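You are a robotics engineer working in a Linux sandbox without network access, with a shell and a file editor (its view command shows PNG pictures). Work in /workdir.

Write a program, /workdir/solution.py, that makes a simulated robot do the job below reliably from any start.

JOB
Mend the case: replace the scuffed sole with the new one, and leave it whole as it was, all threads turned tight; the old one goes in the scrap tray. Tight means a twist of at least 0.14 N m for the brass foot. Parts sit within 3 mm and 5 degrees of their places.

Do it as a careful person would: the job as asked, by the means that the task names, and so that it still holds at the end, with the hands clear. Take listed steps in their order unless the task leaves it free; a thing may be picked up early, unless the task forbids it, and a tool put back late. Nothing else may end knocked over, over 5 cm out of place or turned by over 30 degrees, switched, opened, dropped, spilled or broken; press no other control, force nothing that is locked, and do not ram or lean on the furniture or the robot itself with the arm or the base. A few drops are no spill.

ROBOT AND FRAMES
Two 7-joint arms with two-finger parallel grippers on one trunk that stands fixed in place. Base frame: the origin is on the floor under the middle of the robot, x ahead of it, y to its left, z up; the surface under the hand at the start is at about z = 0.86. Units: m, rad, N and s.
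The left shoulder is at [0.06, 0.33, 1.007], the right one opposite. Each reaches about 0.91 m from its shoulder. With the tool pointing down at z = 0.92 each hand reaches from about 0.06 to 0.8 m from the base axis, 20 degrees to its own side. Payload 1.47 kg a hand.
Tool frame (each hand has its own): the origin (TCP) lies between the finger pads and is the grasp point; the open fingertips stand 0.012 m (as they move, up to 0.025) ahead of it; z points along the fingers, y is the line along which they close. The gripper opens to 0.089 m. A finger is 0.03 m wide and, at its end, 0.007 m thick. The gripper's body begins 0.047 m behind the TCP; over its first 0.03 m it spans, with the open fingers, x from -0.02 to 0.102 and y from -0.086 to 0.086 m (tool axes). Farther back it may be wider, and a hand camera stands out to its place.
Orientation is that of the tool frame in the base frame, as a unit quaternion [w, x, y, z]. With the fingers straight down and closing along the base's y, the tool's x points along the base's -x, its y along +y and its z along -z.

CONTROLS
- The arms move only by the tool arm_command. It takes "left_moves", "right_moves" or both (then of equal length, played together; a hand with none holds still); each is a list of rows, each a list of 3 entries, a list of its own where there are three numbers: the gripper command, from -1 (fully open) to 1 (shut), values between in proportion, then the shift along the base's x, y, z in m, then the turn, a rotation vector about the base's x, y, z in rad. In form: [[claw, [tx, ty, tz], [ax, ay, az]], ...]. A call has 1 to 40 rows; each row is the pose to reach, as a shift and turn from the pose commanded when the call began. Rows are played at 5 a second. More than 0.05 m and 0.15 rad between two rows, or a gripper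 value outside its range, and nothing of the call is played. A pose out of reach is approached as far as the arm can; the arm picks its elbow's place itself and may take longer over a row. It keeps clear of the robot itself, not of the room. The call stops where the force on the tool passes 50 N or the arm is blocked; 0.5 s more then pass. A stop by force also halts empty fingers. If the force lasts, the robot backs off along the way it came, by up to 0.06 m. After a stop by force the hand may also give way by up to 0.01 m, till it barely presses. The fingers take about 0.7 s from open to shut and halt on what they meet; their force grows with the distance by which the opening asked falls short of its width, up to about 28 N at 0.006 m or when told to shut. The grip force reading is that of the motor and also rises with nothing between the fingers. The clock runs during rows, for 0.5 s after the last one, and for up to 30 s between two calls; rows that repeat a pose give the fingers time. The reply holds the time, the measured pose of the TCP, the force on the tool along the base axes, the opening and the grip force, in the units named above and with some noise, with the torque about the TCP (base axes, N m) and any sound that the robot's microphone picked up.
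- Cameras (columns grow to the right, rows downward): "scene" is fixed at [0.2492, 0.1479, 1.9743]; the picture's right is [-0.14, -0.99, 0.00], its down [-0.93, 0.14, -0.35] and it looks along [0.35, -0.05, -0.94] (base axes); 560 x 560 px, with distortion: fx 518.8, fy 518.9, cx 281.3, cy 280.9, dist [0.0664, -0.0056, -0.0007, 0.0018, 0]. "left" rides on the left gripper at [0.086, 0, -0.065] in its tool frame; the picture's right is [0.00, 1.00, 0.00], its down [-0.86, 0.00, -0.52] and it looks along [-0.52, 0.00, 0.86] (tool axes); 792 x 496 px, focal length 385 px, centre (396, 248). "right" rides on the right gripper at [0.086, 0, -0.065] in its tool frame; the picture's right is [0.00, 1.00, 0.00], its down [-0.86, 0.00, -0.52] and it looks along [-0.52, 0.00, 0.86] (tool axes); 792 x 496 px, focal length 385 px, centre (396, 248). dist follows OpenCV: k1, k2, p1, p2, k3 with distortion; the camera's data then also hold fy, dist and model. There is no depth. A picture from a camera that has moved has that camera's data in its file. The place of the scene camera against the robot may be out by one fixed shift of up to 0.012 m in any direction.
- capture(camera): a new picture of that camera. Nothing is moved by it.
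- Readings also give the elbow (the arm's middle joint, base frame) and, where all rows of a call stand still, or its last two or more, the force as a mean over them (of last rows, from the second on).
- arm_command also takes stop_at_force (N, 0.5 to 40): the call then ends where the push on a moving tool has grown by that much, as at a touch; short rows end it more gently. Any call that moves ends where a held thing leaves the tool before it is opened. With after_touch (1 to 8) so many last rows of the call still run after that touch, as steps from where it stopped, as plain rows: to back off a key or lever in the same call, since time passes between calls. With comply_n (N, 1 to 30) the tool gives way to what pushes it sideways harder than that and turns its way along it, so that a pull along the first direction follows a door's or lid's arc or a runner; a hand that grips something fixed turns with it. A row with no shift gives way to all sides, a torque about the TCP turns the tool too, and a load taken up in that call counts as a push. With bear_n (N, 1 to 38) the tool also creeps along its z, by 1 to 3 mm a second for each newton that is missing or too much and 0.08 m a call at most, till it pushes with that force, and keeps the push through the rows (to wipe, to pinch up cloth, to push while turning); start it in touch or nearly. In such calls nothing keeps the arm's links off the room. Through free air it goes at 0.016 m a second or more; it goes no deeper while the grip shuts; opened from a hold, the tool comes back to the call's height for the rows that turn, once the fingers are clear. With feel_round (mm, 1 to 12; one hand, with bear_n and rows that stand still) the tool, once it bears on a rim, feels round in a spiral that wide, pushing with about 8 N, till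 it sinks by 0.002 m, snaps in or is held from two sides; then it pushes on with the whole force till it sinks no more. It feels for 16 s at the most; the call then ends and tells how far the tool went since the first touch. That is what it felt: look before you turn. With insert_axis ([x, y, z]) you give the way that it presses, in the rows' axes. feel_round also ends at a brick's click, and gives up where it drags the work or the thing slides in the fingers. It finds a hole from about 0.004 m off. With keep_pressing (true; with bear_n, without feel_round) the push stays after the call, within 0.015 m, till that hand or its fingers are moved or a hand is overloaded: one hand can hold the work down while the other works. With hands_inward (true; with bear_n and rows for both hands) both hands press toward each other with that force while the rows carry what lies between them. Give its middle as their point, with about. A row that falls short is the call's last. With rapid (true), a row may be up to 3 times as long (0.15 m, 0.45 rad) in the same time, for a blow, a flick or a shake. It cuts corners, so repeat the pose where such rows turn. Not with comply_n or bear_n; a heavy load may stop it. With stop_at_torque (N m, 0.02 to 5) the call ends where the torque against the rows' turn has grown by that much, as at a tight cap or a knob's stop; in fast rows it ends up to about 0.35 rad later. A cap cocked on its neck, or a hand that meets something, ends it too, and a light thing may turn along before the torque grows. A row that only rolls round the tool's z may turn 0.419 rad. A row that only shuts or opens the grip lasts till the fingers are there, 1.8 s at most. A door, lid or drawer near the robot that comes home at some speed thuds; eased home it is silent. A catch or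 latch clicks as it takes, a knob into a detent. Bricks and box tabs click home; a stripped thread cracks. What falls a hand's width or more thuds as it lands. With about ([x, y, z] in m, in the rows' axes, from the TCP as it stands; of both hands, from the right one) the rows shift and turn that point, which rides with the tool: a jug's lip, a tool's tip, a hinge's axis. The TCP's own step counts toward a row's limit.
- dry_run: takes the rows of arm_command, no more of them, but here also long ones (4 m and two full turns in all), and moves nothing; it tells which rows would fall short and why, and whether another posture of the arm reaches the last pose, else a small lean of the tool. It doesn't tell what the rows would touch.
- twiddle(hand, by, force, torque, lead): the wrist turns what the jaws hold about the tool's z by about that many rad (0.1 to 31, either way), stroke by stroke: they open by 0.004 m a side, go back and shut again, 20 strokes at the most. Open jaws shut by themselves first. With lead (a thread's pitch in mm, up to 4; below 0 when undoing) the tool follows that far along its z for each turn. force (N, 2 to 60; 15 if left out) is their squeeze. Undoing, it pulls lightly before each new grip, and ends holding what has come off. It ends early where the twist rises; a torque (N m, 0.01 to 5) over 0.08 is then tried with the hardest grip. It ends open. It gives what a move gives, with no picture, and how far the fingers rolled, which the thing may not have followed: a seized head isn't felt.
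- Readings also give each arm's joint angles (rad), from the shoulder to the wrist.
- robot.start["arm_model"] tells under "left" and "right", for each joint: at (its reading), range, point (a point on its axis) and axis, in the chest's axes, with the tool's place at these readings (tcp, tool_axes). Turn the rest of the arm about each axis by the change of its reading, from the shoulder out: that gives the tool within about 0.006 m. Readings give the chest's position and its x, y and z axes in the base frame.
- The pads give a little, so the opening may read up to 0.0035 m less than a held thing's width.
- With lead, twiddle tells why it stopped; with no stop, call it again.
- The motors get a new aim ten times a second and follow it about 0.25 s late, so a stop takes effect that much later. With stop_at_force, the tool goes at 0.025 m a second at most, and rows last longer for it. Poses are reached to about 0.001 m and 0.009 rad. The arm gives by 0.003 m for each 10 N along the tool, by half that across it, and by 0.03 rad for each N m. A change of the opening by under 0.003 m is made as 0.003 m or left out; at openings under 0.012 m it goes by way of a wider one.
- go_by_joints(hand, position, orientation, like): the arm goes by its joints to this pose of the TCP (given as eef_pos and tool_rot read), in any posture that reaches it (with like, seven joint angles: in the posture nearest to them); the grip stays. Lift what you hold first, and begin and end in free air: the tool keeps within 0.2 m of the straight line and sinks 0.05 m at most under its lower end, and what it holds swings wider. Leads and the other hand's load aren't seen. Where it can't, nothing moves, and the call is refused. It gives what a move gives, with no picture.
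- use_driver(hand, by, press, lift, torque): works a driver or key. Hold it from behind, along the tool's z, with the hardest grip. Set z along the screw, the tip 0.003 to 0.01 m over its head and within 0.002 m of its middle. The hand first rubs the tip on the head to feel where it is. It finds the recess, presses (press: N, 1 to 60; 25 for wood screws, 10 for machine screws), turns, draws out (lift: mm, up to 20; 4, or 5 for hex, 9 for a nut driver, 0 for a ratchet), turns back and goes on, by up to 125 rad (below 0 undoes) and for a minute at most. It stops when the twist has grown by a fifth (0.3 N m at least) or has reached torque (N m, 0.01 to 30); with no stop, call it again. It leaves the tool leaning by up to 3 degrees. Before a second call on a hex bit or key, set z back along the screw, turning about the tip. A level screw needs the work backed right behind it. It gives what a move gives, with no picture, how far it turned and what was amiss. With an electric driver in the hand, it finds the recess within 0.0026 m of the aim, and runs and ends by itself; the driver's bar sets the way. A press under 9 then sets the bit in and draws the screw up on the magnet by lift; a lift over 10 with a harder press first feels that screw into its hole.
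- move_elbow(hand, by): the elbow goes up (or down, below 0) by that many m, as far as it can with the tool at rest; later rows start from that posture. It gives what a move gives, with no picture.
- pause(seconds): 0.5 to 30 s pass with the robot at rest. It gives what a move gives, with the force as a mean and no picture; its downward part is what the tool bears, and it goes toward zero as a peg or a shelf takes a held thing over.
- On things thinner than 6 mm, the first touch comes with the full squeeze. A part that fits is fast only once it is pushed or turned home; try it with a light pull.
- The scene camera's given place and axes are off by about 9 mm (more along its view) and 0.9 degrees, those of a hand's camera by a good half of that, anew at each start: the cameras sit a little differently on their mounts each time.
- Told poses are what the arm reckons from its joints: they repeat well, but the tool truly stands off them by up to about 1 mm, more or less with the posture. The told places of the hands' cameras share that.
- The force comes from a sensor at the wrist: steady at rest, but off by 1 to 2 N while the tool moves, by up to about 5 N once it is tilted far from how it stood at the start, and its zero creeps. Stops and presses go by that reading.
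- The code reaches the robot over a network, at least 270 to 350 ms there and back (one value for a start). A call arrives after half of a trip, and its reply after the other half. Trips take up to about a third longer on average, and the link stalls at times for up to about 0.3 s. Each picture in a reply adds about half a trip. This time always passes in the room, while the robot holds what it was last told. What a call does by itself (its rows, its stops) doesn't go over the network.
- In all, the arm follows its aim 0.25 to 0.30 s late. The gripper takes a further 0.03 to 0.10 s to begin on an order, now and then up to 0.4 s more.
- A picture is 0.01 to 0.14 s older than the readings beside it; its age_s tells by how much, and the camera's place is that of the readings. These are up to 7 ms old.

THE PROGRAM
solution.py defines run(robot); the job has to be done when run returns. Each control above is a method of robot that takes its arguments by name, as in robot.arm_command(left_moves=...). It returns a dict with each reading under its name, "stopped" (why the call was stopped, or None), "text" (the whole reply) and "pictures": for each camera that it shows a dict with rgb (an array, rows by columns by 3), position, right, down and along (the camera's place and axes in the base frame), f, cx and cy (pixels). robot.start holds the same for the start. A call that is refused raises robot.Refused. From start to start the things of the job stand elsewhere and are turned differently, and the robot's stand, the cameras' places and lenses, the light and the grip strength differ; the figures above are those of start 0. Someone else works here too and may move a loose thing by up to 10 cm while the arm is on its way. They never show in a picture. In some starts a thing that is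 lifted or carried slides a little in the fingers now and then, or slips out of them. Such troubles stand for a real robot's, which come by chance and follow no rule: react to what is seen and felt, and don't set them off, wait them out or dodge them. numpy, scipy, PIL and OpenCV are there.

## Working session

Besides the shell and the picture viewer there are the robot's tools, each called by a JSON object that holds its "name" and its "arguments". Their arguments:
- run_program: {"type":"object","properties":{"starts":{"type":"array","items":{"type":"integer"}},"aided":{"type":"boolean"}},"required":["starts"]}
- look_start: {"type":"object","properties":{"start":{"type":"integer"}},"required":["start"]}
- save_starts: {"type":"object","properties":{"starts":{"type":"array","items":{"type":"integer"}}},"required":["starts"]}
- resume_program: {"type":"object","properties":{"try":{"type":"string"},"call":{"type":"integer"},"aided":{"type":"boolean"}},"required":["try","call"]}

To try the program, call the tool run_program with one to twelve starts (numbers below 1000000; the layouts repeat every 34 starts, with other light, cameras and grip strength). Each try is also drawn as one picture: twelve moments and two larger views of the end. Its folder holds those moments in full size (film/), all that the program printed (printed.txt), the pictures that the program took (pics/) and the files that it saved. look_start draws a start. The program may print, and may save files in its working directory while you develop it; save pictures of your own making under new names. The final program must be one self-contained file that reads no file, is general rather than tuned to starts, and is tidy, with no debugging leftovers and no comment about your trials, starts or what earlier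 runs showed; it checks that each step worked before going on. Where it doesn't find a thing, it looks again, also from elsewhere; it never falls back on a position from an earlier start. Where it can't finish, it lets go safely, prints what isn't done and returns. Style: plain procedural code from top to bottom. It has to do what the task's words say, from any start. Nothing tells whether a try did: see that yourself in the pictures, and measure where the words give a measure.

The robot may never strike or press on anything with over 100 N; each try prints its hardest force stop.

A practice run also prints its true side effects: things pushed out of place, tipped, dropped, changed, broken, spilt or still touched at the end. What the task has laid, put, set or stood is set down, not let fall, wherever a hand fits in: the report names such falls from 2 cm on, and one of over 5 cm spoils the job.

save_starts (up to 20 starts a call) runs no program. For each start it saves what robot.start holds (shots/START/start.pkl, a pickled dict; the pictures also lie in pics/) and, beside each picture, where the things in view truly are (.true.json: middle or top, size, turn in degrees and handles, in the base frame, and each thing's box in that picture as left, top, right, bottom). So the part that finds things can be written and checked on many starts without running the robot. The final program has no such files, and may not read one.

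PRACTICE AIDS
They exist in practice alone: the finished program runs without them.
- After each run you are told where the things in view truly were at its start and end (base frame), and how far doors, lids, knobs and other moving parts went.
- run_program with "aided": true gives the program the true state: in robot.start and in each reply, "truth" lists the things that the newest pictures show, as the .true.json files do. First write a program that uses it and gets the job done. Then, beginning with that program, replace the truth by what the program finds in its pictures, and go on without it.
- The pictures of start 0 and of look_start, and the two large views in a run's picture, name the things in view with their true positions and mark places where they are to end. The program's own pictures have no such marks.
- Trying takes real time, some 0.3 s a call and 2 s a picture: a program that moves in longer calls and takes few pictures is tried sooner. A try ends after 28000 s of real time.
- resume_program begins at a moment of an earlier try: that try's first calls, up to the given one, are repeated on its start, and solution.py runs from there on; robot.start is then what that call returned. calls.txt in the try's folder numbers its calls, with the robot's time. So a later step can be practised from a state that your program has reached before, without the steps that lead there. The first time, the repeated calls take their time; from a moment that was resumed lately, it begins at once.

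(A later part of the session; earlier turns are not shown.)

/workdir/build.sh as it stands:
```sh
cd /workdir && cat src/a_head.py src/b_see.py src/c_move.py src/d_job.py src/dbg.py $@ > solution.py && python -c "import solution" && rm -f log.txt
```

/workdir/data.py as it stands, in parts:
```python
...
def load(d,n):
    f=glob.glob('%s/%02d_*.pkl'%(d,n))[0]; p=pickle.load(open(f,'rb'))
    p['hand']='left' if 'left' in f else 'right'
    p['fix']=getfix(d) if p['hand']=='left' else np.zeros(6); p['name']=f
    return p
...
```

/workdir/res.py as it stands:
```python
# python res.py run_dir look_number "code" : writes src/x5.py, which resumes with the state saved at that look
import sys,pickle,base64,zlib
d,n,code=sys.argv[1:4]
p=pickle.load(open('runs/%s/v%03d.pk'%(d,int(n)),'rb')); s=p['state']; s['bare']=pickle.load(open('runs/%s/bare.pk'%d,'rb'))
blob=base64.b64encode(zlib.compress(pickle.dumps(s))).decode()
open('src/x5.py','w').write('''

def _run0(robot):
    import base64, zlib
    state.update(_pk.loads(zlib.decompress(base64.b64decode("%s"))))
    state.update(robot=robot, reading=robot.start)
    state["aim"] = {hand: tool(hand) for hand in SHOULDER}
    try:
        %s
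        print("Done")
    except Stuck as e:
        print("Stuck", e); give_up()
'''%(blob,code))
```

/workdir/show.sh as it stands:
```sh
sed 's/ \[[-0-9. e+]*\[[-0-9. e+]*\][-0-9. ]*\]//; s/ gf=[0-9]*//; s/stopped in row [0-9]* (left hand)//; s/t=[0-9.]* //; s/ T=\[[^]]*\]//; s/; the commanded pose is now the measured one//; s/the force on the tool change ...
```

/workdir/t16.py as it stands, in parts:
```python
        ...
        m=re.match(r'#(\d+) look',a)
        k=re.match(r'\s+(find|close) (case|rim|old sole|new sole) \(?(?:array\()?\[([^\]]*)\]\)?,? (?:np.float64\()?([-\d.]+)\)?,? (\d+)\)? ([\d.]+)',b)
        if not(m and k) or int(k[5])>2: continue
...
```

```bash
cd /workdir && cat runs/023_start19/log.txt | sh show.sh 170 | sed 's/array//; s/np.float64//' | sed -n 20,34p; python res.py 020_start18 61 "state['feet'].insert(0,stud(0,TABLE)); pick_foot(); park_foot()"; grep -n "^#6[01] " runs/020_start18/log.txt | cut -c1-60; python - <<'E'
import pickle
s=pickle.load(open('/workdir/runs/020_start18/v061.pk','rb'))['state']; print(s['feet'],s['capped'])
E
sh build.sh src/x5.py
```

```text
>> put_down
#15 l 37r -> p=[ 279.1   -4.4 1050. ] f=0.00 l=67.57 F=[-1.1, -0.6, -1.1] gap=0.0148 j=0.1,-1.2,1.2,2.6,0.0,0.6,1.2  
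#16 l 4r -> p=[279.2  -3.9 944.7] f=0.41 l=67.41 F=[-1.2, -0.7, -1.0] gap=0.0148 j=0.0,-1.2,1.5,2.7,0.1,0.5,1.4  
#17 look left look<put_down<g
     in hand [ 0.26 -0.75  0.17] [1.02 0.53 0.58] 0.91
#18 l 2r -> p=[281.8  -4.1 929.3] f=0.27 l=66.59 F=[-1.1, -0.7, -0.6] gap=0.0148 j=0.0,-1.2,1.5,2.7,0.1,0.4,1.4  
#19 l 21r{'_force': 4.0} -> p=[281.4  -4.4 887.7] f=0.27 l=66.59 F=[-1.1, -0.6, 0.5] gap=0.0148 j=-0.0,-1.2,1.7,2.7,0.1,0.3,1.5 : TOUCH
#20 l 2r -> p=[281.3  -4.5 887.7] f=0.27 l=66.59 F=[-1.1, -0.8, 0.3] gap=0.0364 j=-0.0,-1.2,1.7,2.7,0.1,0.3,1.5  
#21 l 4r -> p=[245.5  -3.8 903.6] f=0.27 l=66.59 F=[-1.4, -0.8, -0.2] gap=0.0364 j=0.1,-1.2,1.6,2.7,0.1,0.5,1.5  
<< put_down True  foot 340 375 868 0/0; foot 525 506 868 17/0; scu 494 30 974 -89/0
#22 l 3r -> p=[ 245.7   -3.1 1050.2] f=0.27 l=66.34 F=[-1.2, -0.7, -0.1] gap=0.0889 j=0.2,-1.2,1.2,2.6,0.0,0.7,1.2  
#23 l 3r -> p=[ 245.9   -3.1 1095.3] f=0.41 l=66.34 F=[-1.4, -0.9, -0.3] gap=0.0889 j=0.2,-1.2,1.1,2.6,-0.0,0.8,1.2  
#24 l go_by_joints  -> p=[ 245.8   -3.5 1094.7] f=0.27 l=66.18 F=[-1.0, -1.3, -0.3] gap=0.0889 j=0.9,-0.6,0.6,2.5,-0.9,1.2,1.8  
#25 l 5r -> p=[ 290.2  -99.6 1049.4] f=0.34 l=0.34 F=[0.1, 0.8, 0.6] gap=0.0889 j=0.9,0.0,0.2,1.8,-0.0,1.3,1.1  
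#26 look left look<find<find_plate
83:#60 t=122.2 l 4r [-0.35 [ 0.3  0.  -8.4] 0.1 0.3 -49.6] -
84:#61 look left look<find_foot<pick_foot
[] {1, 2, 3}
```

{"name": "resume_program", "arguments": {"try": "020_start18", "call": 61, "aided": true}}

```text
start 18: the program ran to its end; ended at 343 s after 99 calls; force stops 0; side effects: none; picture: runs/024_start18/film.png
truly, at the start (base frame, m): green vanity case middle [0.511, 0.091, 0.92], turned -120.0 degrees; new sole middle [0.668, 0.374, 0.882], turned -46.0 degrees; guard rim middle [0.515, 0.089, 0.968], turned -120.0 degrees; brass foot middle [0.514, 0.183, 0.98], turned -120.0 degrees; brass foot middle [0.433, 0.041, 0.98], turned -120.0 degrees; brass foot middle [0.596, 0.136, 0.98], turned -120.0 degrees; brass foot middle [0.515, -0.006, 0.98], turned -120.0 degrees; scuffed sole middle [0.515, 0.089, 0.974], turned -120.0 degrees; scrap tray top [0.71, -0.214, 0.863], turned -86.0 degrees
truly, at the end (base frame, m): green vanity case middle [0.511, 0.09, 0.92], turned -120.0 degrees; new sole middle [0.668, 0.374, 0.882], turned -46.0 degrees; guard rim middle [0.515, 0.088, 0.968], turned -120.0 degrees; brass foot middle [0.38, 0.45, 0.868], turned -18.0 degrees; brass foot middle [0.433, 0.04, 0.98], turned -120.0 degrees; brass foot middle [0.596, 0.136, 0.98], turned -120.0 degrees; brass foot middle [0.515, -0.007, 0.98], turned -120.0 degrees; scuffed sole middle [0.515, 0.088, 0.974], turned -120.0 degrees; scrap tray top [0.71, -0.214, 0.863], turned -86.0 degrees; repair board middle [0.619, 0.446, 0.864], turned -113.0 degrees
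Done
```

```bash
cd /workdir && ls && wc -l src/*.py && cat build.sh && ls runs | tail -20
```

```text
all.txt
base.py
build.sh
cal.py
crop.py
data.py
e1.py
ev.sh
kin.py
lint.py
lk.py
pics
pv.sh
res.py
runs
sec.sh
shots
show.sh
solution.py
src
src_010
src_013
start0
sub.py
t10.py
t11.py
t12.py
t13.py
t14.py
t15.py
t16.py
t2.py
t3.py
t4.py
t5.py
t6.py
t7.py
t8.py
t9.py
tplan.py
tres.py
tsee.py
tsurv.py
vis.py
   87 src/a_head.py
  442 src/b_see.py
  178 src/c_move.py
  966 src/d_job.py
   55 src/dbg.py
   32 src/x1.py
   33 src/x2.py
   13 src/x3.py
   32 src/x4.py
   12 src/x5.py
    4 src/x6.py
   44 src/x_collect.py
 1898 total
cd /workdir && cat src/a_head.py src/b_see.py src/c_move.py src/d_job.py src/dbg.py $@ > solution.py && python -c "import solution" && rm -f log.txt
017_start31
017_start33
018_start28
019_start28
020_start11
020_start12
020_start13
020_start14
020_start16
020_start17
020_start18
020_start19
020_start20
020_start4
020_start7
020_start9
021_start19
022_start19
023_start19
024_start18
```

```bash
cd /workdir && cat src/a_head.py src/b_see.py
```

```text
"""Replace the scuffed sole of the case: feet off, rim off, soles swapped, rim on, feet tight."""
from contextlib import suppress

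import cv2
import numpy as np
from scipy.optimize import least_squares
from scipy.spatial.transform import Rotation

# Sizes of the parts, in metres.
TABLE = 0.86
CASE_TOP = TABLE + 0.100
SOLE_TOP = CASE_TOP + 0.005
RIM_TOP = SOLE_TOP + 0.007
STUD_TOP = CASE_TOP + 0.020
BOARD_TOP = TABLE + 0.008
TRAY_FLOOR = TABLE + 0.003
HALF = np.array([0.103, 0.0605])
WINDOW = np.array([0.0879, 0.038])
CASE_HALF = np.array([0.112, 0.07])
TRAY_HALF = np.array([0.135, 0.095])
STUDS = np.array([[0.082, 0.0475, 0], [-0.082, -0.0475, 0], [-0.082, 0.0475, 0], [0.082, -0.0475, 0]])
BAR = 0.0492
GRIP_WIDTH = 0.022
PITCH = 0.001

WOOD = np.array([180.0, 145.0, 107.0])

UP = np.array([0.0, 0.0, 1.0])
DOWN = np.diag([1.0, -1.0, -1.0])

state = {}


class Stuck(Exception):
    """A step that did not work out, however it was tried."""


def turn(vector):
    return Rotation.from_rotvec(vector).as_matrix()


def about_z(angle):
    return turn([0, 0, angle])


def wrap(angle, period=2 * np.pi):
    return (angle + period / 2) % period - period / 2


def unit(vectors):
    return vectors / (np.linalg.norm(vectors, axis=-1, keepdims=True) + 1e-12)


def heading(vector):
    return np.arctan2(vector[1], vector[0])


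def at_height(point, z):
    return np.array([point[0], point[1], z])


def apart(a, b):
    return np.hypot(a[0] - b[0], a[1] - b[1])


def compose(outer, inner):
    return outer[0] + outer[1] @ inner[0], outer[1] @ inner[1]


def inverse(pose):
    return -pose[1].T @ pose[0], pose[1].T


def yaw_of(pose):
    return heading(pose[1][:, 0])


def tilt_of(pose):
    return np.arccos(min(pose[1][2, 2], 1))


def level(pose, z, like=None):
    """The pose laid flat at a height; of its two ways round, the one nearer to another pose's."""
    yaw = yaw_of(pose) if like is None else yaw_of(like) + wrap(yaw_of(pose) - yaw_of(like), np.pi)
    return at_height(pose[0], z), about_z(yaw)


# ---------------------------------------------------------------- shapes
# A shape is a list of edge points, each with the cross-section of its edge, the way out of the
# material, and whether the material is brighter (1) or darker (-1) than what is seen beyond it.

def outline(half, corner, section, at=(0, 0, 0), hole=False, shade=0, step=0.004):
    """A rounded rectangle or circle; section holds (inset, height) pairs, the top edge first."""
    points, normals = [], []
    for quarter, signs in enumerate(([1, 1], [-1, 1], [-1, -1], [1, -1])):
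        centre = np.multiply(signs, np.subtract(half, corner))
        count = 0 if corner < 0.002 else max(4, int(corner * 1.6 / step))
        for angle in (quarter + (np.arange(count) + 0.5) / max(count, 1)) * np.pi / 2:
            normals.append([np.cos(angle), np.sin(angle)])
            points.append(centre + corner * np.array(normals[-1]))
        normal = np.array([-np.sin(quarter * np.pi / 2), np.cos(quarter * np.pi / 2)])
        along = np.array([-normal[1], normal[0]])
        length = -2 * centre @ along
        count = int(length / step + 1e-6)
        for s in (np.arange(count) + 0.5) / max(count, 1):
            normals.append(normal)
            points.append(centre + corner * normal + s * length * along)
    points = np.pad(points, ((0, 0), (0, 1))) + at
    out = np.pad(normals, ((0, 0), (0, 1))) * (-1 if hole else 1)
    section = np.array((section * 8)[:8])
    cut = points[:, None] - out[:, None] * section[:, :1] + UP * section[:, 1:]
    return {"cut": cut, "out": out, "shade": np.full(len(out), shade)}


def joined(*shapes):
    return {key: np.concatenate([shape[key] for shape in shapes]) for key in shapes[0]}


def circles(radius, section, **options):
    return joined(*[outline((radius, radius), radius, section, at=at, **options) for at in STUDS])


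def eased(height, inset):
    return [(inset, height), (inset / 4, height - 0.0005), (0, height - 0.001), (0, 0.001), (inset / 2, 0)]


PANEL = outline((0.0951, 0.0526), 0, [(0, 0)], shade=1)
RIM_EDGES = joined(outline(HALF, 0.012, eased(0.007, 0.0008), shade=-1),
                   outline(WINDOW, 0.004, eased(0.007, 0.0003), hole=True, shade=-1))
RIM = joined(RIM_EDGES, circles(0.0036, [(0, 0.007)], hole=True))
SOLE_EDGES = outline(HALF, 0.012, eased(0.005, 0.0008))
SOLE = joined(SOLE_EDGES, circles(0.0036, [(0, 0.005)], hole=True))
TRAY = outline((0.1335, 0.0935), 0.012, [(0.001, 0.03), (0, 0.028), (0.004, 0)], shade=-1, step=0.008)
FOOT = outline((0.011, 0.011), 0.011, [(0.003, 0.0148), (0.001, 0.013), (0, 0.0105), (0, 0.001), (0.0005, 0)], step=0.0015)


def stud_end():
    """What shows of a stud above the rim to a camera on its +x side."""
    rings = [outline((0.003, 0.003), 0.003, section, shade=1, step=0.0006) for section in
             [[(0.0006, 0.02), (0, 0.0194)]] + [[(0, z)] for z in np.linspace(0.0145, 0.0185, 6)]]
    keep = [rings[0]["out"][:, 0] < 0] + [abs(ring["out"][:, 0]) < 0.12 for ring in rings[1:]]
    return joined(*[{key: values[kept] for key, values in ring.items()} for ring, kept in zip(rings, keep)])


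STUD = stud_end()

# How far a fitted pose may be off, in place (m) and turn (rad).
LEVEL = (0.01, 0.01, 1e-5, 1e-4, 1e-4, 0.1)
LOOSE = (0.01, 0.01, 0.004, 0.02, 0.02, 0.1)
ASKEW = (0.01, 0.01, 0.015, 0.1, 0.1, 0.1)
IN_HAND = (0.004, 0.004, 0.003, 0.06, 0.06, 0.1)


# ---------------------------------------------------------------- pictures

def make_view(picture, correction, gain, hand_pose, gap):
    """A white-balanced picture with its corrected camera and a mask of what the hand does not hide."""
    axes = np.array([picture["right"], picture["down"], picture["along"]]).T
    view = {"rgb": cv2.GaussianBlur(np.float32(picture["rgb"] * gain), (0, 0), 0.7),
            "told": (np.array(picture["position"]), axes), "f": picture["f"],
            "centre": np.array([picture["cx"], picture["cy"]]), "tool": hand_pose, "white": 255 * gain}
    view = corrected(view, correction)
    tip = 0.027 - 1.8 * gap ** 2
    clear = np.ones(view["rgb"].shape[:2], np.uint8)
    for side in (-1, 1):
        for outer, end in ((0.010, tip), (0.016, tip - 0.024), (0.028, tip - 0.04)):
            blank(clear, view, box(hand_pose, (-0.017, 0.017), side * (gap / 2 + np.array([-0.002, outer])), (end, -0.045)))
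    view["clear"] = clear
    return view


def corrected(view, correction):
    position, axes = view["told"]
    return dict(view, eye=position + axes @ correction[:3], axes=axes @ turn(correction[3:]))


def blank(mask, view, corners):
    hull = cv2.convexHull(np.clip(project(view, corners), -5000, 5000).astype(np.int32))
    cv2.fillConvexPoly(mask, hull, 0)


def project(view, points):
    local = (points - view["eye"]) @ view["axes"]
    return view["centre"] + view["f"] * local[..., :2] / np.maximum(local[..., 2:], 1e-3)


def on_plane(view, pixels, z):
    rays = np.c_[(pixels - view["centre"]) / view["f"], np.ones(len(pixels))] @ view["axes"].T
    return view["eye"] + rays * (z - view["eye"][2]) / rays[:, 2:]


def sample(image, pixels):
    pixels = np.clip(pixels, -9999, 9999).astype(np.float32)
    if pixels.ndim == 2:
        return sample(image, pixels[None])[0]
    return cv2.remap(image, pixels[..., 0], pixels[..., 1], cv2.INTER_LINEAR)


def plane_grid(centre, half, step, yaw=0.0):
    """Points of a level plane; columns run along its x and rows along its y."""
    x, y = (step * np.arange(-round(h / step), round(h / step) + 1) for h in half)
    return np.stack([*np.meshgrid(x, y), np.zeros((len(y), len(x)))], -1) @ about_z(yaw).T + centre


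CELL = 0.005
MAP = plane_grid(np.array([0.5, 0.1, TABLE]), (0.4, 0.7), CELL)


def from_above(view, grid):
    pixels = project(view, grid)
    return sample(view["rgb"], pixels), sample(view["clear"].astype(np.float32), pixels) > 0.99


def colour_at(view, points):
    """The median colour at these points, or None where too few of them are in sight."""
    colours, seen = from_above(view, points[None])
    return np.median(colours[seen], axis=0) + 1 if seen.mean() > 0.25 else None


# ---------------------------------------------------------------- finding shapes

def level_guesses(view, shape, centre, reach):
    """The likeliest level poses of a shape round a point, by the directions of the picture's edges."""
    top = shape["cut"][:, 0]
    step = 0.003 if reach > 0.2 else 0.002
    size = int(np.linalg.norm(top, axis=1).max() / step) + 2
    span = reach + size * step
    grid = plane_grid(centre + UP * top[0, 2], (span, span), step)
    image, seen = from_above(view, grid)
    image = cv2.GaussianBlur(np.log(image + 12), (0, 0), 0.8)
    image = image - 0.6 * image.mean(-1, keepdims=True)
    slope = cv2.Sobel(image, -1, 1, 0, scale=0.125) + 1j * cv2.Sobel(image, -1, 0, 1, scale=0.125)
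    field = (slope ** 2).sum(-1) * cv2.erode(seen.astype(np.uint8), np.ones((7, 7)))
    field = field / (abs(field) + 0.025 ** 2)
    field = cv2.GaussianBlur(np.dstack([field.real, field.imag]).astype(np.float32), (0, 0), 1.0)
    turns = [about_z(yaw) for yaw in np.radians(np.arange(0, 180, 3))]
    scores = []
    for axes in turns:
        cells = np.round(top @ axes.T / step).astype(int) + size
        angles = 2 * heading(axes @ shape["out"].T)
        pattern = np.zeros((2 * size + 1, 2 * size + 1, 2), np.float32)
        np.add.at(pattern, (cells[:, 1], cells[:, 0]), np.c_[np.cos(angles), np.sin(angles)])
        scores.append(cv2.matchTemplate(field, pattern, cv2.TM_CCORR))
    best, which = np.max(scores, 0), np.argmax(scores, 0)
    poses = []
    for _ in range(4):
        row, column = np.unravel_index(best.argmax(), best.shape)
        poses.append((at_height(grid[row + size, column + size], centre[2]), turns[which[row, column]]))
        cv2.circle(best, (int(column), int(row)), 4, -1e9, -1)
    return poses


def straight_edges(view):
    """The rays to both ends of the picture's longest straight edges."""
    image = np.log(view["rgb"] + 12)
    channels = 90 * image.mean(-1) - 240, 250 * (image[..., 0] - image[..., 2]) - 30
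    found = [cv2.createLineSegmentDetector().detect(np.clip(channel, 0, 255).astype(np.uint8))[0] for channel in channels]
    ends = np.concatenate([np.zeros((0, 1, 4))] + [lines for lines in found if lines is not None]).reshape(-1, 2, 2)
    ends = ends[np.argsort(-np.linalg.norm(ends[:, 0] - ends[:, 1], axis=1))]
    rays = np.dstack([(ends - view["centre"]) / view["f"], np.ones((len(ends), 2))]) @ view["axes"].T
    middles = np.clip(ends.mean(1), 0, np.array(view["clear"].shape[::-1]) - 1).astype(int)
    return unit(rays[view["clear"][middles[:, 1], middles[:, 0]] > 0][:60])


def askew_guesses(view, centre, reach):
    """Poses of a plate at any tilt round a point, each with three straight edges of the picture as its sides."""
    rays = straight_edges(view)
    sheets = unit(np.cross(rays[:, 0], rays[:, 1]))
    a, b, c = np.indices([len(rays)] * 3).reshape(3, -1)
    sides = np.c_[a, b, c][(a < c) & (b != a) & (b != c)]
    along = unit(np.cross(sheets[sides[:, 0]], sheets[sides[:, 2]]))
    normal = unit(np.cross(along, np.cross(along, sheets[sides[:, 1]])))
    normal *= np.sign(normal[:, 2:])
    axes = np.stack([along, np.cross(normal, along), normal], -1)
    ends = np.einsum("nsei,nij->nsej", rays[sides], axes)
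    facing = (ends[..., 2] < -0.1).all((1, 2)) & (normal[:, 2] > 0.15)
    axes, ends = axes[facing], ends[facing] / -ends[facing][..., 2:]
    guesses = []
    for half, quarter in ((HALF, np.eye(3)), (HALF[::-1], about_z(np.pi / 2))):
        points = ends * (2 * half[1] / (abs(ends[:, 0, 0, 1] - ends[:, 2, 0, 1]) + 1e-9))[:, None, None, None]
        x = points[:, 1, 0, 0] + half[0] * np.sign(points[:, ::2, :, 0].mean((1, 2)) - points[:, 1, 0, 0])
        middle = np.c_[x, points[:, ::2, 0, 1].mean(1), points[:, 0, 0, 2] - 0.004]
        places = view["eye"] + np.einsum("nij,nj->ni", axes, middle)
        lowest = places[:, 2] - abs(axes[:, 2, :2]) @ half
        likely = (abs(points - middle[:, None, None])[..., :2] < half + 0.004).all((1, 2, 3))
        likely &= (lowest > TABLE - 0.025) & (lowest < STUD_TOP + 0.015) & (apart(places.T, centre) < reach)
        lengths = np.linalg.norm(points[:, :, 0] - points[:, :, 1], axis=-1)
        guesses += zip(np.sqrt(lengths[likely]).sum(1), places[likely], axes[likely] @ quarter)
    poses = []
    for _, place, axes in sorted(guesses, key=lambda guess: -guess[0]):
        if len(poses) < 60 and all(np.linalg.norm(place - at) + 0.05 * abs(abs(axes.T @ other) - np.eye(3)).max() > 0.012 for at, other in poses):
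            poses.append((place, axes))
    return poses


def edges_near(view, shape, pose, reach):
    """For each edge point in sight: its place, the picture's normal there, and the offset to the edge."""
    cut = pose[0] + shape["cut"] @ pose[1].T
    out = shape["out"] @ pose[1].T
    pixels = project(view, cut)
    along = project(view, cut[:, 0] + 1e-4 * np.cross(pose[1][:, 2], out)) - pixels[:, 0]
    along /= np.linalg.norm(along, axis=1, keepdims=True) + 1e-12
    normal = along[:, ::-1] * [1, -1]
    normal *= np.sign(((project(view, cut[:, 0] + 1e-4 * out) - pixels[:, 0]) * normal).sum(1))[:, None]
    index = np.arange(len(cut))
    outermost = (pixels * normal[:, None]).sum(-1).argmax(1)
    points, pixels = cut[index, outermost], pixels[index, outermost]
    offsets = np.arange(-reach - 2, reach + 2.1, 0.5)
    lines = pixels[:, None] + offsets[:, None] * normal[:, None]
    seen = sample(view["clear"].astype(np.float32), lines) > 0.99
    colours = sum(sample(view["rgb"], lines + s * along[:, None]) for s in (-1.5, 0, 1.5)) / 3
    change = colours[:, 4:] - colours[:, :-4]
    brightness = (colours[:, 4:] + colours[:, :-4]).mean(-1) / 2 + 25
    strength = np.linalg.norm(change, axis=-1) * (seen[:, 4:] & seen[:, :-4])
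    strength *= change.mean(-1) * shape["shade"][:, None] <= 0
    offsets = offsets[2:-2]
    peak = (strength[:, 1:-1] >= strength[:, 2:]) & (strength[:, 1:-1] > strength[:, :-2])
    merit = peak * (np.sqrt(strength / brightness) * np.exp(-0.5 * (offsets / reach) ** 2))[:, 1:-1]
    k = merit.argmax(1) + 1
    before, here, after = (strength[index, k + d] for d in (-1, 0, 1))
    offset = offsets[k] + 0.25 * (before - after) / np.minimum(before + after - 2 * here, -1e-6)
    in_sight = seen[:, len(offsets) // 2 - 2:len(offsets) // 2 + 7].all(1)
    found = in_sight & (merit.max(1) > 0) & (here / brightness[index, k] > 0.06)
    return points, normal, offset, found, in_sight


def fit(view, shape, pose, slack=LEVEL, reaches=(10, 6, 4, 3, 2, 2)):
    """Snap a pose to the picture's edges; slack tells how far it may be off in place and turn.

    Returns the pose, the share of the edge points in sight that lie on an edge, and the share in sight."""
    place, axes = pose
    moved = np.zeros(6)
    for reach in reaches:
        points, normal, offset, found, _ = edges_near(view, shape, (place, axes), reach)
        rate = np.stack([((project(view, points + 1e-5 * e) - project(view, points)) * normal).sum(1) / 1e-5
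                         for e in np.eye(3)], 1)
        rate = np.c_[rate, np.cross(points - place, rate)][found]
        step = np.zeros(6)
        for scale in (0.5, 0.3, 0.2, 0.15):
            weight = 0.25 / (1 + ((offset[found] - rate @ step) / max(0.5, scale * reach)) ** 2) ** 1.5
            prior = 1 / np.square(slack)
            step = np.linalg.solve(rate.T @ (rate * weight[:, None]) + np.diag(prior),
                                   rate.T @ (weight * offset[found]) - prior * moved)
        moved += step
        place, axes = place + step[:3], turn(step[3:]) @ axes
    _, _, offset, found, in_sight = edges_near(view, shape, (place, axes), 3)
    return (place, axes), (found & (abs(offset) < 1.3)).sum() / max(in_sight.sum(), 1), in_sight.mean()


def score_of(result):
    return result[1]


def best_fit(view, shape, guesses, slack, accept):
    """The best acceptable pose that these guesses snap to, and its score; or (None, 0)."""
    best = None, 0
    for guess in guesses:
        pose, on_edge, in_sight = fit(view, shape, guess, slack, (14, 10, 8, 6, 4, 3, 2, 2))
        if on_edge > 0.55 and in_sight > 0.45 and on_edge * in_sight > best[1] and accept(view, pose):
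            best = pose, on_edge * in_sight
    return best


def locate(view, shape, centre, reach, accept):
    """The pose of a shape that lies level near a point, and its score."""
    return best_fit(view, shape, level_guesses(view, shape, centre, reach), LOOSE, accept)


def stud_near(view, place):
    """Where the stud that should stand at this place on the case truly is, as far as the picture tells."""
    axes = about_z(heading(view["eye"] - place))
    fits = [fit(view, STUD, (place + [x, y, 0], axes), (0.001, 0.001, 1e-5, 1e-4, 1e-4, 1e-4), (5, 4, 3, 2, 2))
            for x in (0, -0.0014, 0.0014) for y in (0, -0.0014, 0.0014)]
    (found, _), on_edge, in_sight = max(fits, key=lambda result: result[1] * result[2])
    note("stud", np.round((found - place)[:2] * 1000, 2), round(on_edge, 2), round(in_sight, 2))
    return found if on_edge * in_sight > 0.55 else place


def table_colour(view):
    """The colour of the bare table in this picture."""
    image, seen = from_above(view, plane_grid(np.array([0.55, 0.1, TABLE]), (0.25, 0.55), 0.005))
    colours = image[seen] + 1
    woody = (colours[:, 0] > 1.2 * colours[:, 2]) & (colours[:, 0] < 1.55 * colours[:, 1]) & (colours[:, 1] > 60)
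    return np.median(colours[woody], axis=0) if woody.sum() > 30 else None


def patch(pose, xs, ys, z):
    return pose[0] + np.array([[x, y, z] for x in xs for y in ys]) @ pose[1].T


def is_rim(view, pose):
    """Black or grey bars, darker than what shows between them, unless the rim leans on the dark case."""
    bars = colour_at(view, patch(pose, np.linspace(-0.06, 0.06, 9), (-BAR, BAR), 0.007))
    window = WOOD if tilt_of(pose) > 0.3 else colour_at(view, patch(pose, np.linspace(-0.07, 0.07, 9), (-0.02, 0, 0.02), 0))
    return bars is not None and window is not None and bars[0] < min(0.75 * window[0], max(1.5 * bars[2], 85))


def is_sole(view, pose):
    """A brown plate whose middle, where it is in sight, has a knob."""
    plain = colour_at(view, patch(pose, np.linspace(-0.06, 0.06, 9), (-BAR, BAR), 0.005))
    if plain is None or not 1.3 * plain[2] < plain[0] < 1.9 * plain[1]:
        return False
    around = np.linspace(-0.007, 0.007, 5)
    knob, seen = from_above(view, box(pose, around, around, (0.012, 0.02))[None])
    _, green, blue = knob[seen].T
    return seen.mean() < 0.5 or ((blue < 0.7 * plain[2]) & (green > 1.45 * blue)).mean() > 0.2


def is_panel(view, pose):
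    """The case's bare underside, with a green edge round it."""
    edge = colour_at(view, patch(pose, np.linspace(-0.08, 0.08, 9), (-0.057, 0.057), 0))
    return edge is not None and edge[1] > edge[0]


def is_loose_sole(view, pose):
    """A sole whose holes show dark."""
    around = np.linspace(-0.001, 0.001, 3)
    holes = [[colour_at(view, patch(pose, x + size * around, y + size * around, 0.005)) for size in (1, 7)]
             for x, y, _ in STUDS]
    dark = [hole.sum() < 0.85 * ring.sum() for hole, ring in holes if hole is not None and ring is not None]
    return is_sole(view, pose) and sum(dark) >= max(2, len(dark) - 1)


def is_tray(view, pose):
    wall = colour_at(view, patch(pose, np.linspace(-0.1, 0.1, 9), (-0.085, 0.085), 0.02))
    return wall is not None and wall[0] > 1.6 * wall[1]


def hiding(view, pieces):
    """The view without what lies behind these convex pieces."""
    clear = view["clear"].copy()
    for piece in pieces:
        blank(clear, view, piece)
    return dict(view, clear=clear)


def box(pose, xs, ys, zs):
    return np.concatenate([patch(pose, xs, ys, z) for z in zs])


def brass_spots(view, centre, half, yaw=0.0):
    """Where brass things of a foot's size are on a level plane, the clearest first."""
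    grid = plane_grid(centre, half, 0.001, yaw)
    image, seen = from_above(view, grid)
    ratio = (image + 4) / WOOD
    brass = seen & (ratio[..., 2] < 0.66 * ratio[..., 1]) & (ratio[..., 1] > 0.68 * ratio[..., 0])
    discs = [cv2.getStructuringElement(cv2.MORPH_ELLIPSE, (size, size)) for size in (2, 17, 21)]
    brass = cv2.morphologyEx(brass.astype(np.uint8), cv2.MORPH_OPEN, discs[0])
    # Where brass mirrors a lamp it loses its colour.
    glint = (ratio[..., 1] > 1.05) & (cv2.morphologyEx(brass, cv2.MORPH_CLOSE, discs[1]) > 0)
    glint |= ((image / view["white"])[..., :2] > [0.93, 0.8]).all(-1) & (ratio[..., 1] > 1.25) & (cv2.dilate(brass, discs[2]) > 0)
    brass = (brass | glint & seen).astype(np.float32)
    share = cv2.filter2D(brass, -1, discs[2] / discs[2].sum(), borderType=cv2.BORDER_CONSTANT)
    wider = cv2.boxFilter(brass, -1, (45, 45), borderType=cv2.BORDER_CONSTANT)
    share = cv2.GaussianBlur(share, (0, 0), 2) * (wider < 0.55)
    spots = []
    while share.max() > 0.36 and len(spots) < 8:
        row, column = np.unravel_index(share.argmax(), share.shape)
        spots.append(grid[row, column])
        cv2.circle(share, (int(column), int(row)), 20, 0, -1)
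    return spots


def bore_shows(view, place):
    """Whether the foot that stands at this place has its threaded hole on top."""
    bore = outline((0.003, 0.003), 0.003, [(0, 0.016)], hole=True, shade=1, step=0.0008)
    fits = [fit(view, bore, (place + [x, y, 0], np.eye(3)), (0.001, 0.001, 1e-5, 1e-4, 1e-4, 1e-4), (5, 4, 3, 2, 2))
            for x in (0, -0.0014, 0.0014) for y in (0, -0.0014, 0.0014)]
    note("bore", round(max(on_edge for _, on_edge, _ in fits), 2))
    return max(on_edge for _, on_edge, _ in fits) > 0.85


def bare_table(views):
    """Which points of the map most pictures show as bare table."""
    votes = np.zeros(MAP.shape[:2])
    for view in views:
        image, seen = from_above(view, MAP)
        wood = table_colour(view)
        if wood is not None:
            ratio = np.log((image + 1) / wood)
            alike = (abs(np.diff(ratio)) < [0.11, 0.19]).all(-1) & (abs(ratio.mean(-1) + 0.05) < 0.6)
            sheen = (ratio > [-0.03, 0.03, 0.03]).all(-1)
            votes += seen * ((alike | sheen) * 2 - 1)
    _, parts = cv2.connectedComponents(cv2.medianBlur((votes > 0).astype(np.uint8), 5), connectivity=4)
    return (parts == 1 + np.bincount(parts.ravel(), minlength=2)[1:].argmax()).astype(np.uint8)


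def scuff_correction(views, pose):
    """How the camera sits on its mount, from where the views agree on the old sole's scuff marks."""
    step, size, top = 0.0004, 16, pose[0][2] + 0.005
    grid = plane_grid(at_height(pose[0], top), (0.115, 0.07), step, yaw_of(pose))
    local = abs((grid - pose[0]) @ pose[1])
    inside = ((local[..., 0] < 0.07) & (local[..., 0] > 0.021) & (local[..., 1] < 0.028)).astype(np.uint8)
    correction = np.zeros(6)
    for reach in (55, 8, 4):
        views = [corrected(view, correction) for view in views]
        images = [cv2.GaussianBlur(from_above(view, grid)[0].mean(-1), (0, 0), 0.8) for view in views]
        marks = cv2.goodFeaturesToTrack(images[0], 60, 0.02, 8, mask=inside, blockSize=9)
        sightings = []
        for mark, (x, y) in enumerate([] if marks is None else marks.reshape(-1, 2).astype(int)):
            template = images[0][y - size:y + size + 1, x - size:x + size + 1]
            for number, image in enumerate(images):
                wide = size + reach
                match = cv2.matchTemplate(image[y - wide:y + wide + 1, x - wide:x + wide + 1], template,
                                          cv2.TM_CCOEFF_NORMED)
                row, column = np.unravel_index(match.argmax(), match.shape)
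                if match[row, column] > 0.8 and 0 < min(row, column) and max(row, column) < 2 * reach:
                    moved = [index - reach + 0.5 * (a - c) / min(a + c - 2 * b, -1e-6) for index, (a, b, c) in
                             ((column, match[row, column - 1:column + 2]), (row, match[row - 1:row + 2, column]))]
                    point = grid[y, x] + step * pose[1][:, :2] @ moved
                    sightings.append((mark, number, *project(views[number], point)))
        if len(sightings) < 10 * len(views):
            return None
        sightings = np.array(sightings)
        mark, number = sightings[:, :2].astype(int).T

        def disagreement(trial):
            points = np.zeros((len(sightings), 3))
            for n, view in enumerate(views):
                points[number == n] = on_plane(corrected(view, trial), sightings[number == n, 2:], top)
            means = np.stack([np.bincount(mark, p) / np.maximum(np.bincount(mark), 1) for p in points.T], 1)
            return np.r_[(points - means[mark])[:, :2].ravel() / 0.0003, trial[:3] / 0.005, trial[3:] / 0.01]

        result = least_squares(disagreement, correction, loss="cauchy", x_scale=0.001)
        correction = result.x
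    agreed = np.bincount(number, abs(result.fun[:-6]).reshape(-1, 2).max(1) < 2, len(views))
    return correction if agreed.min() >= 5 else None
```

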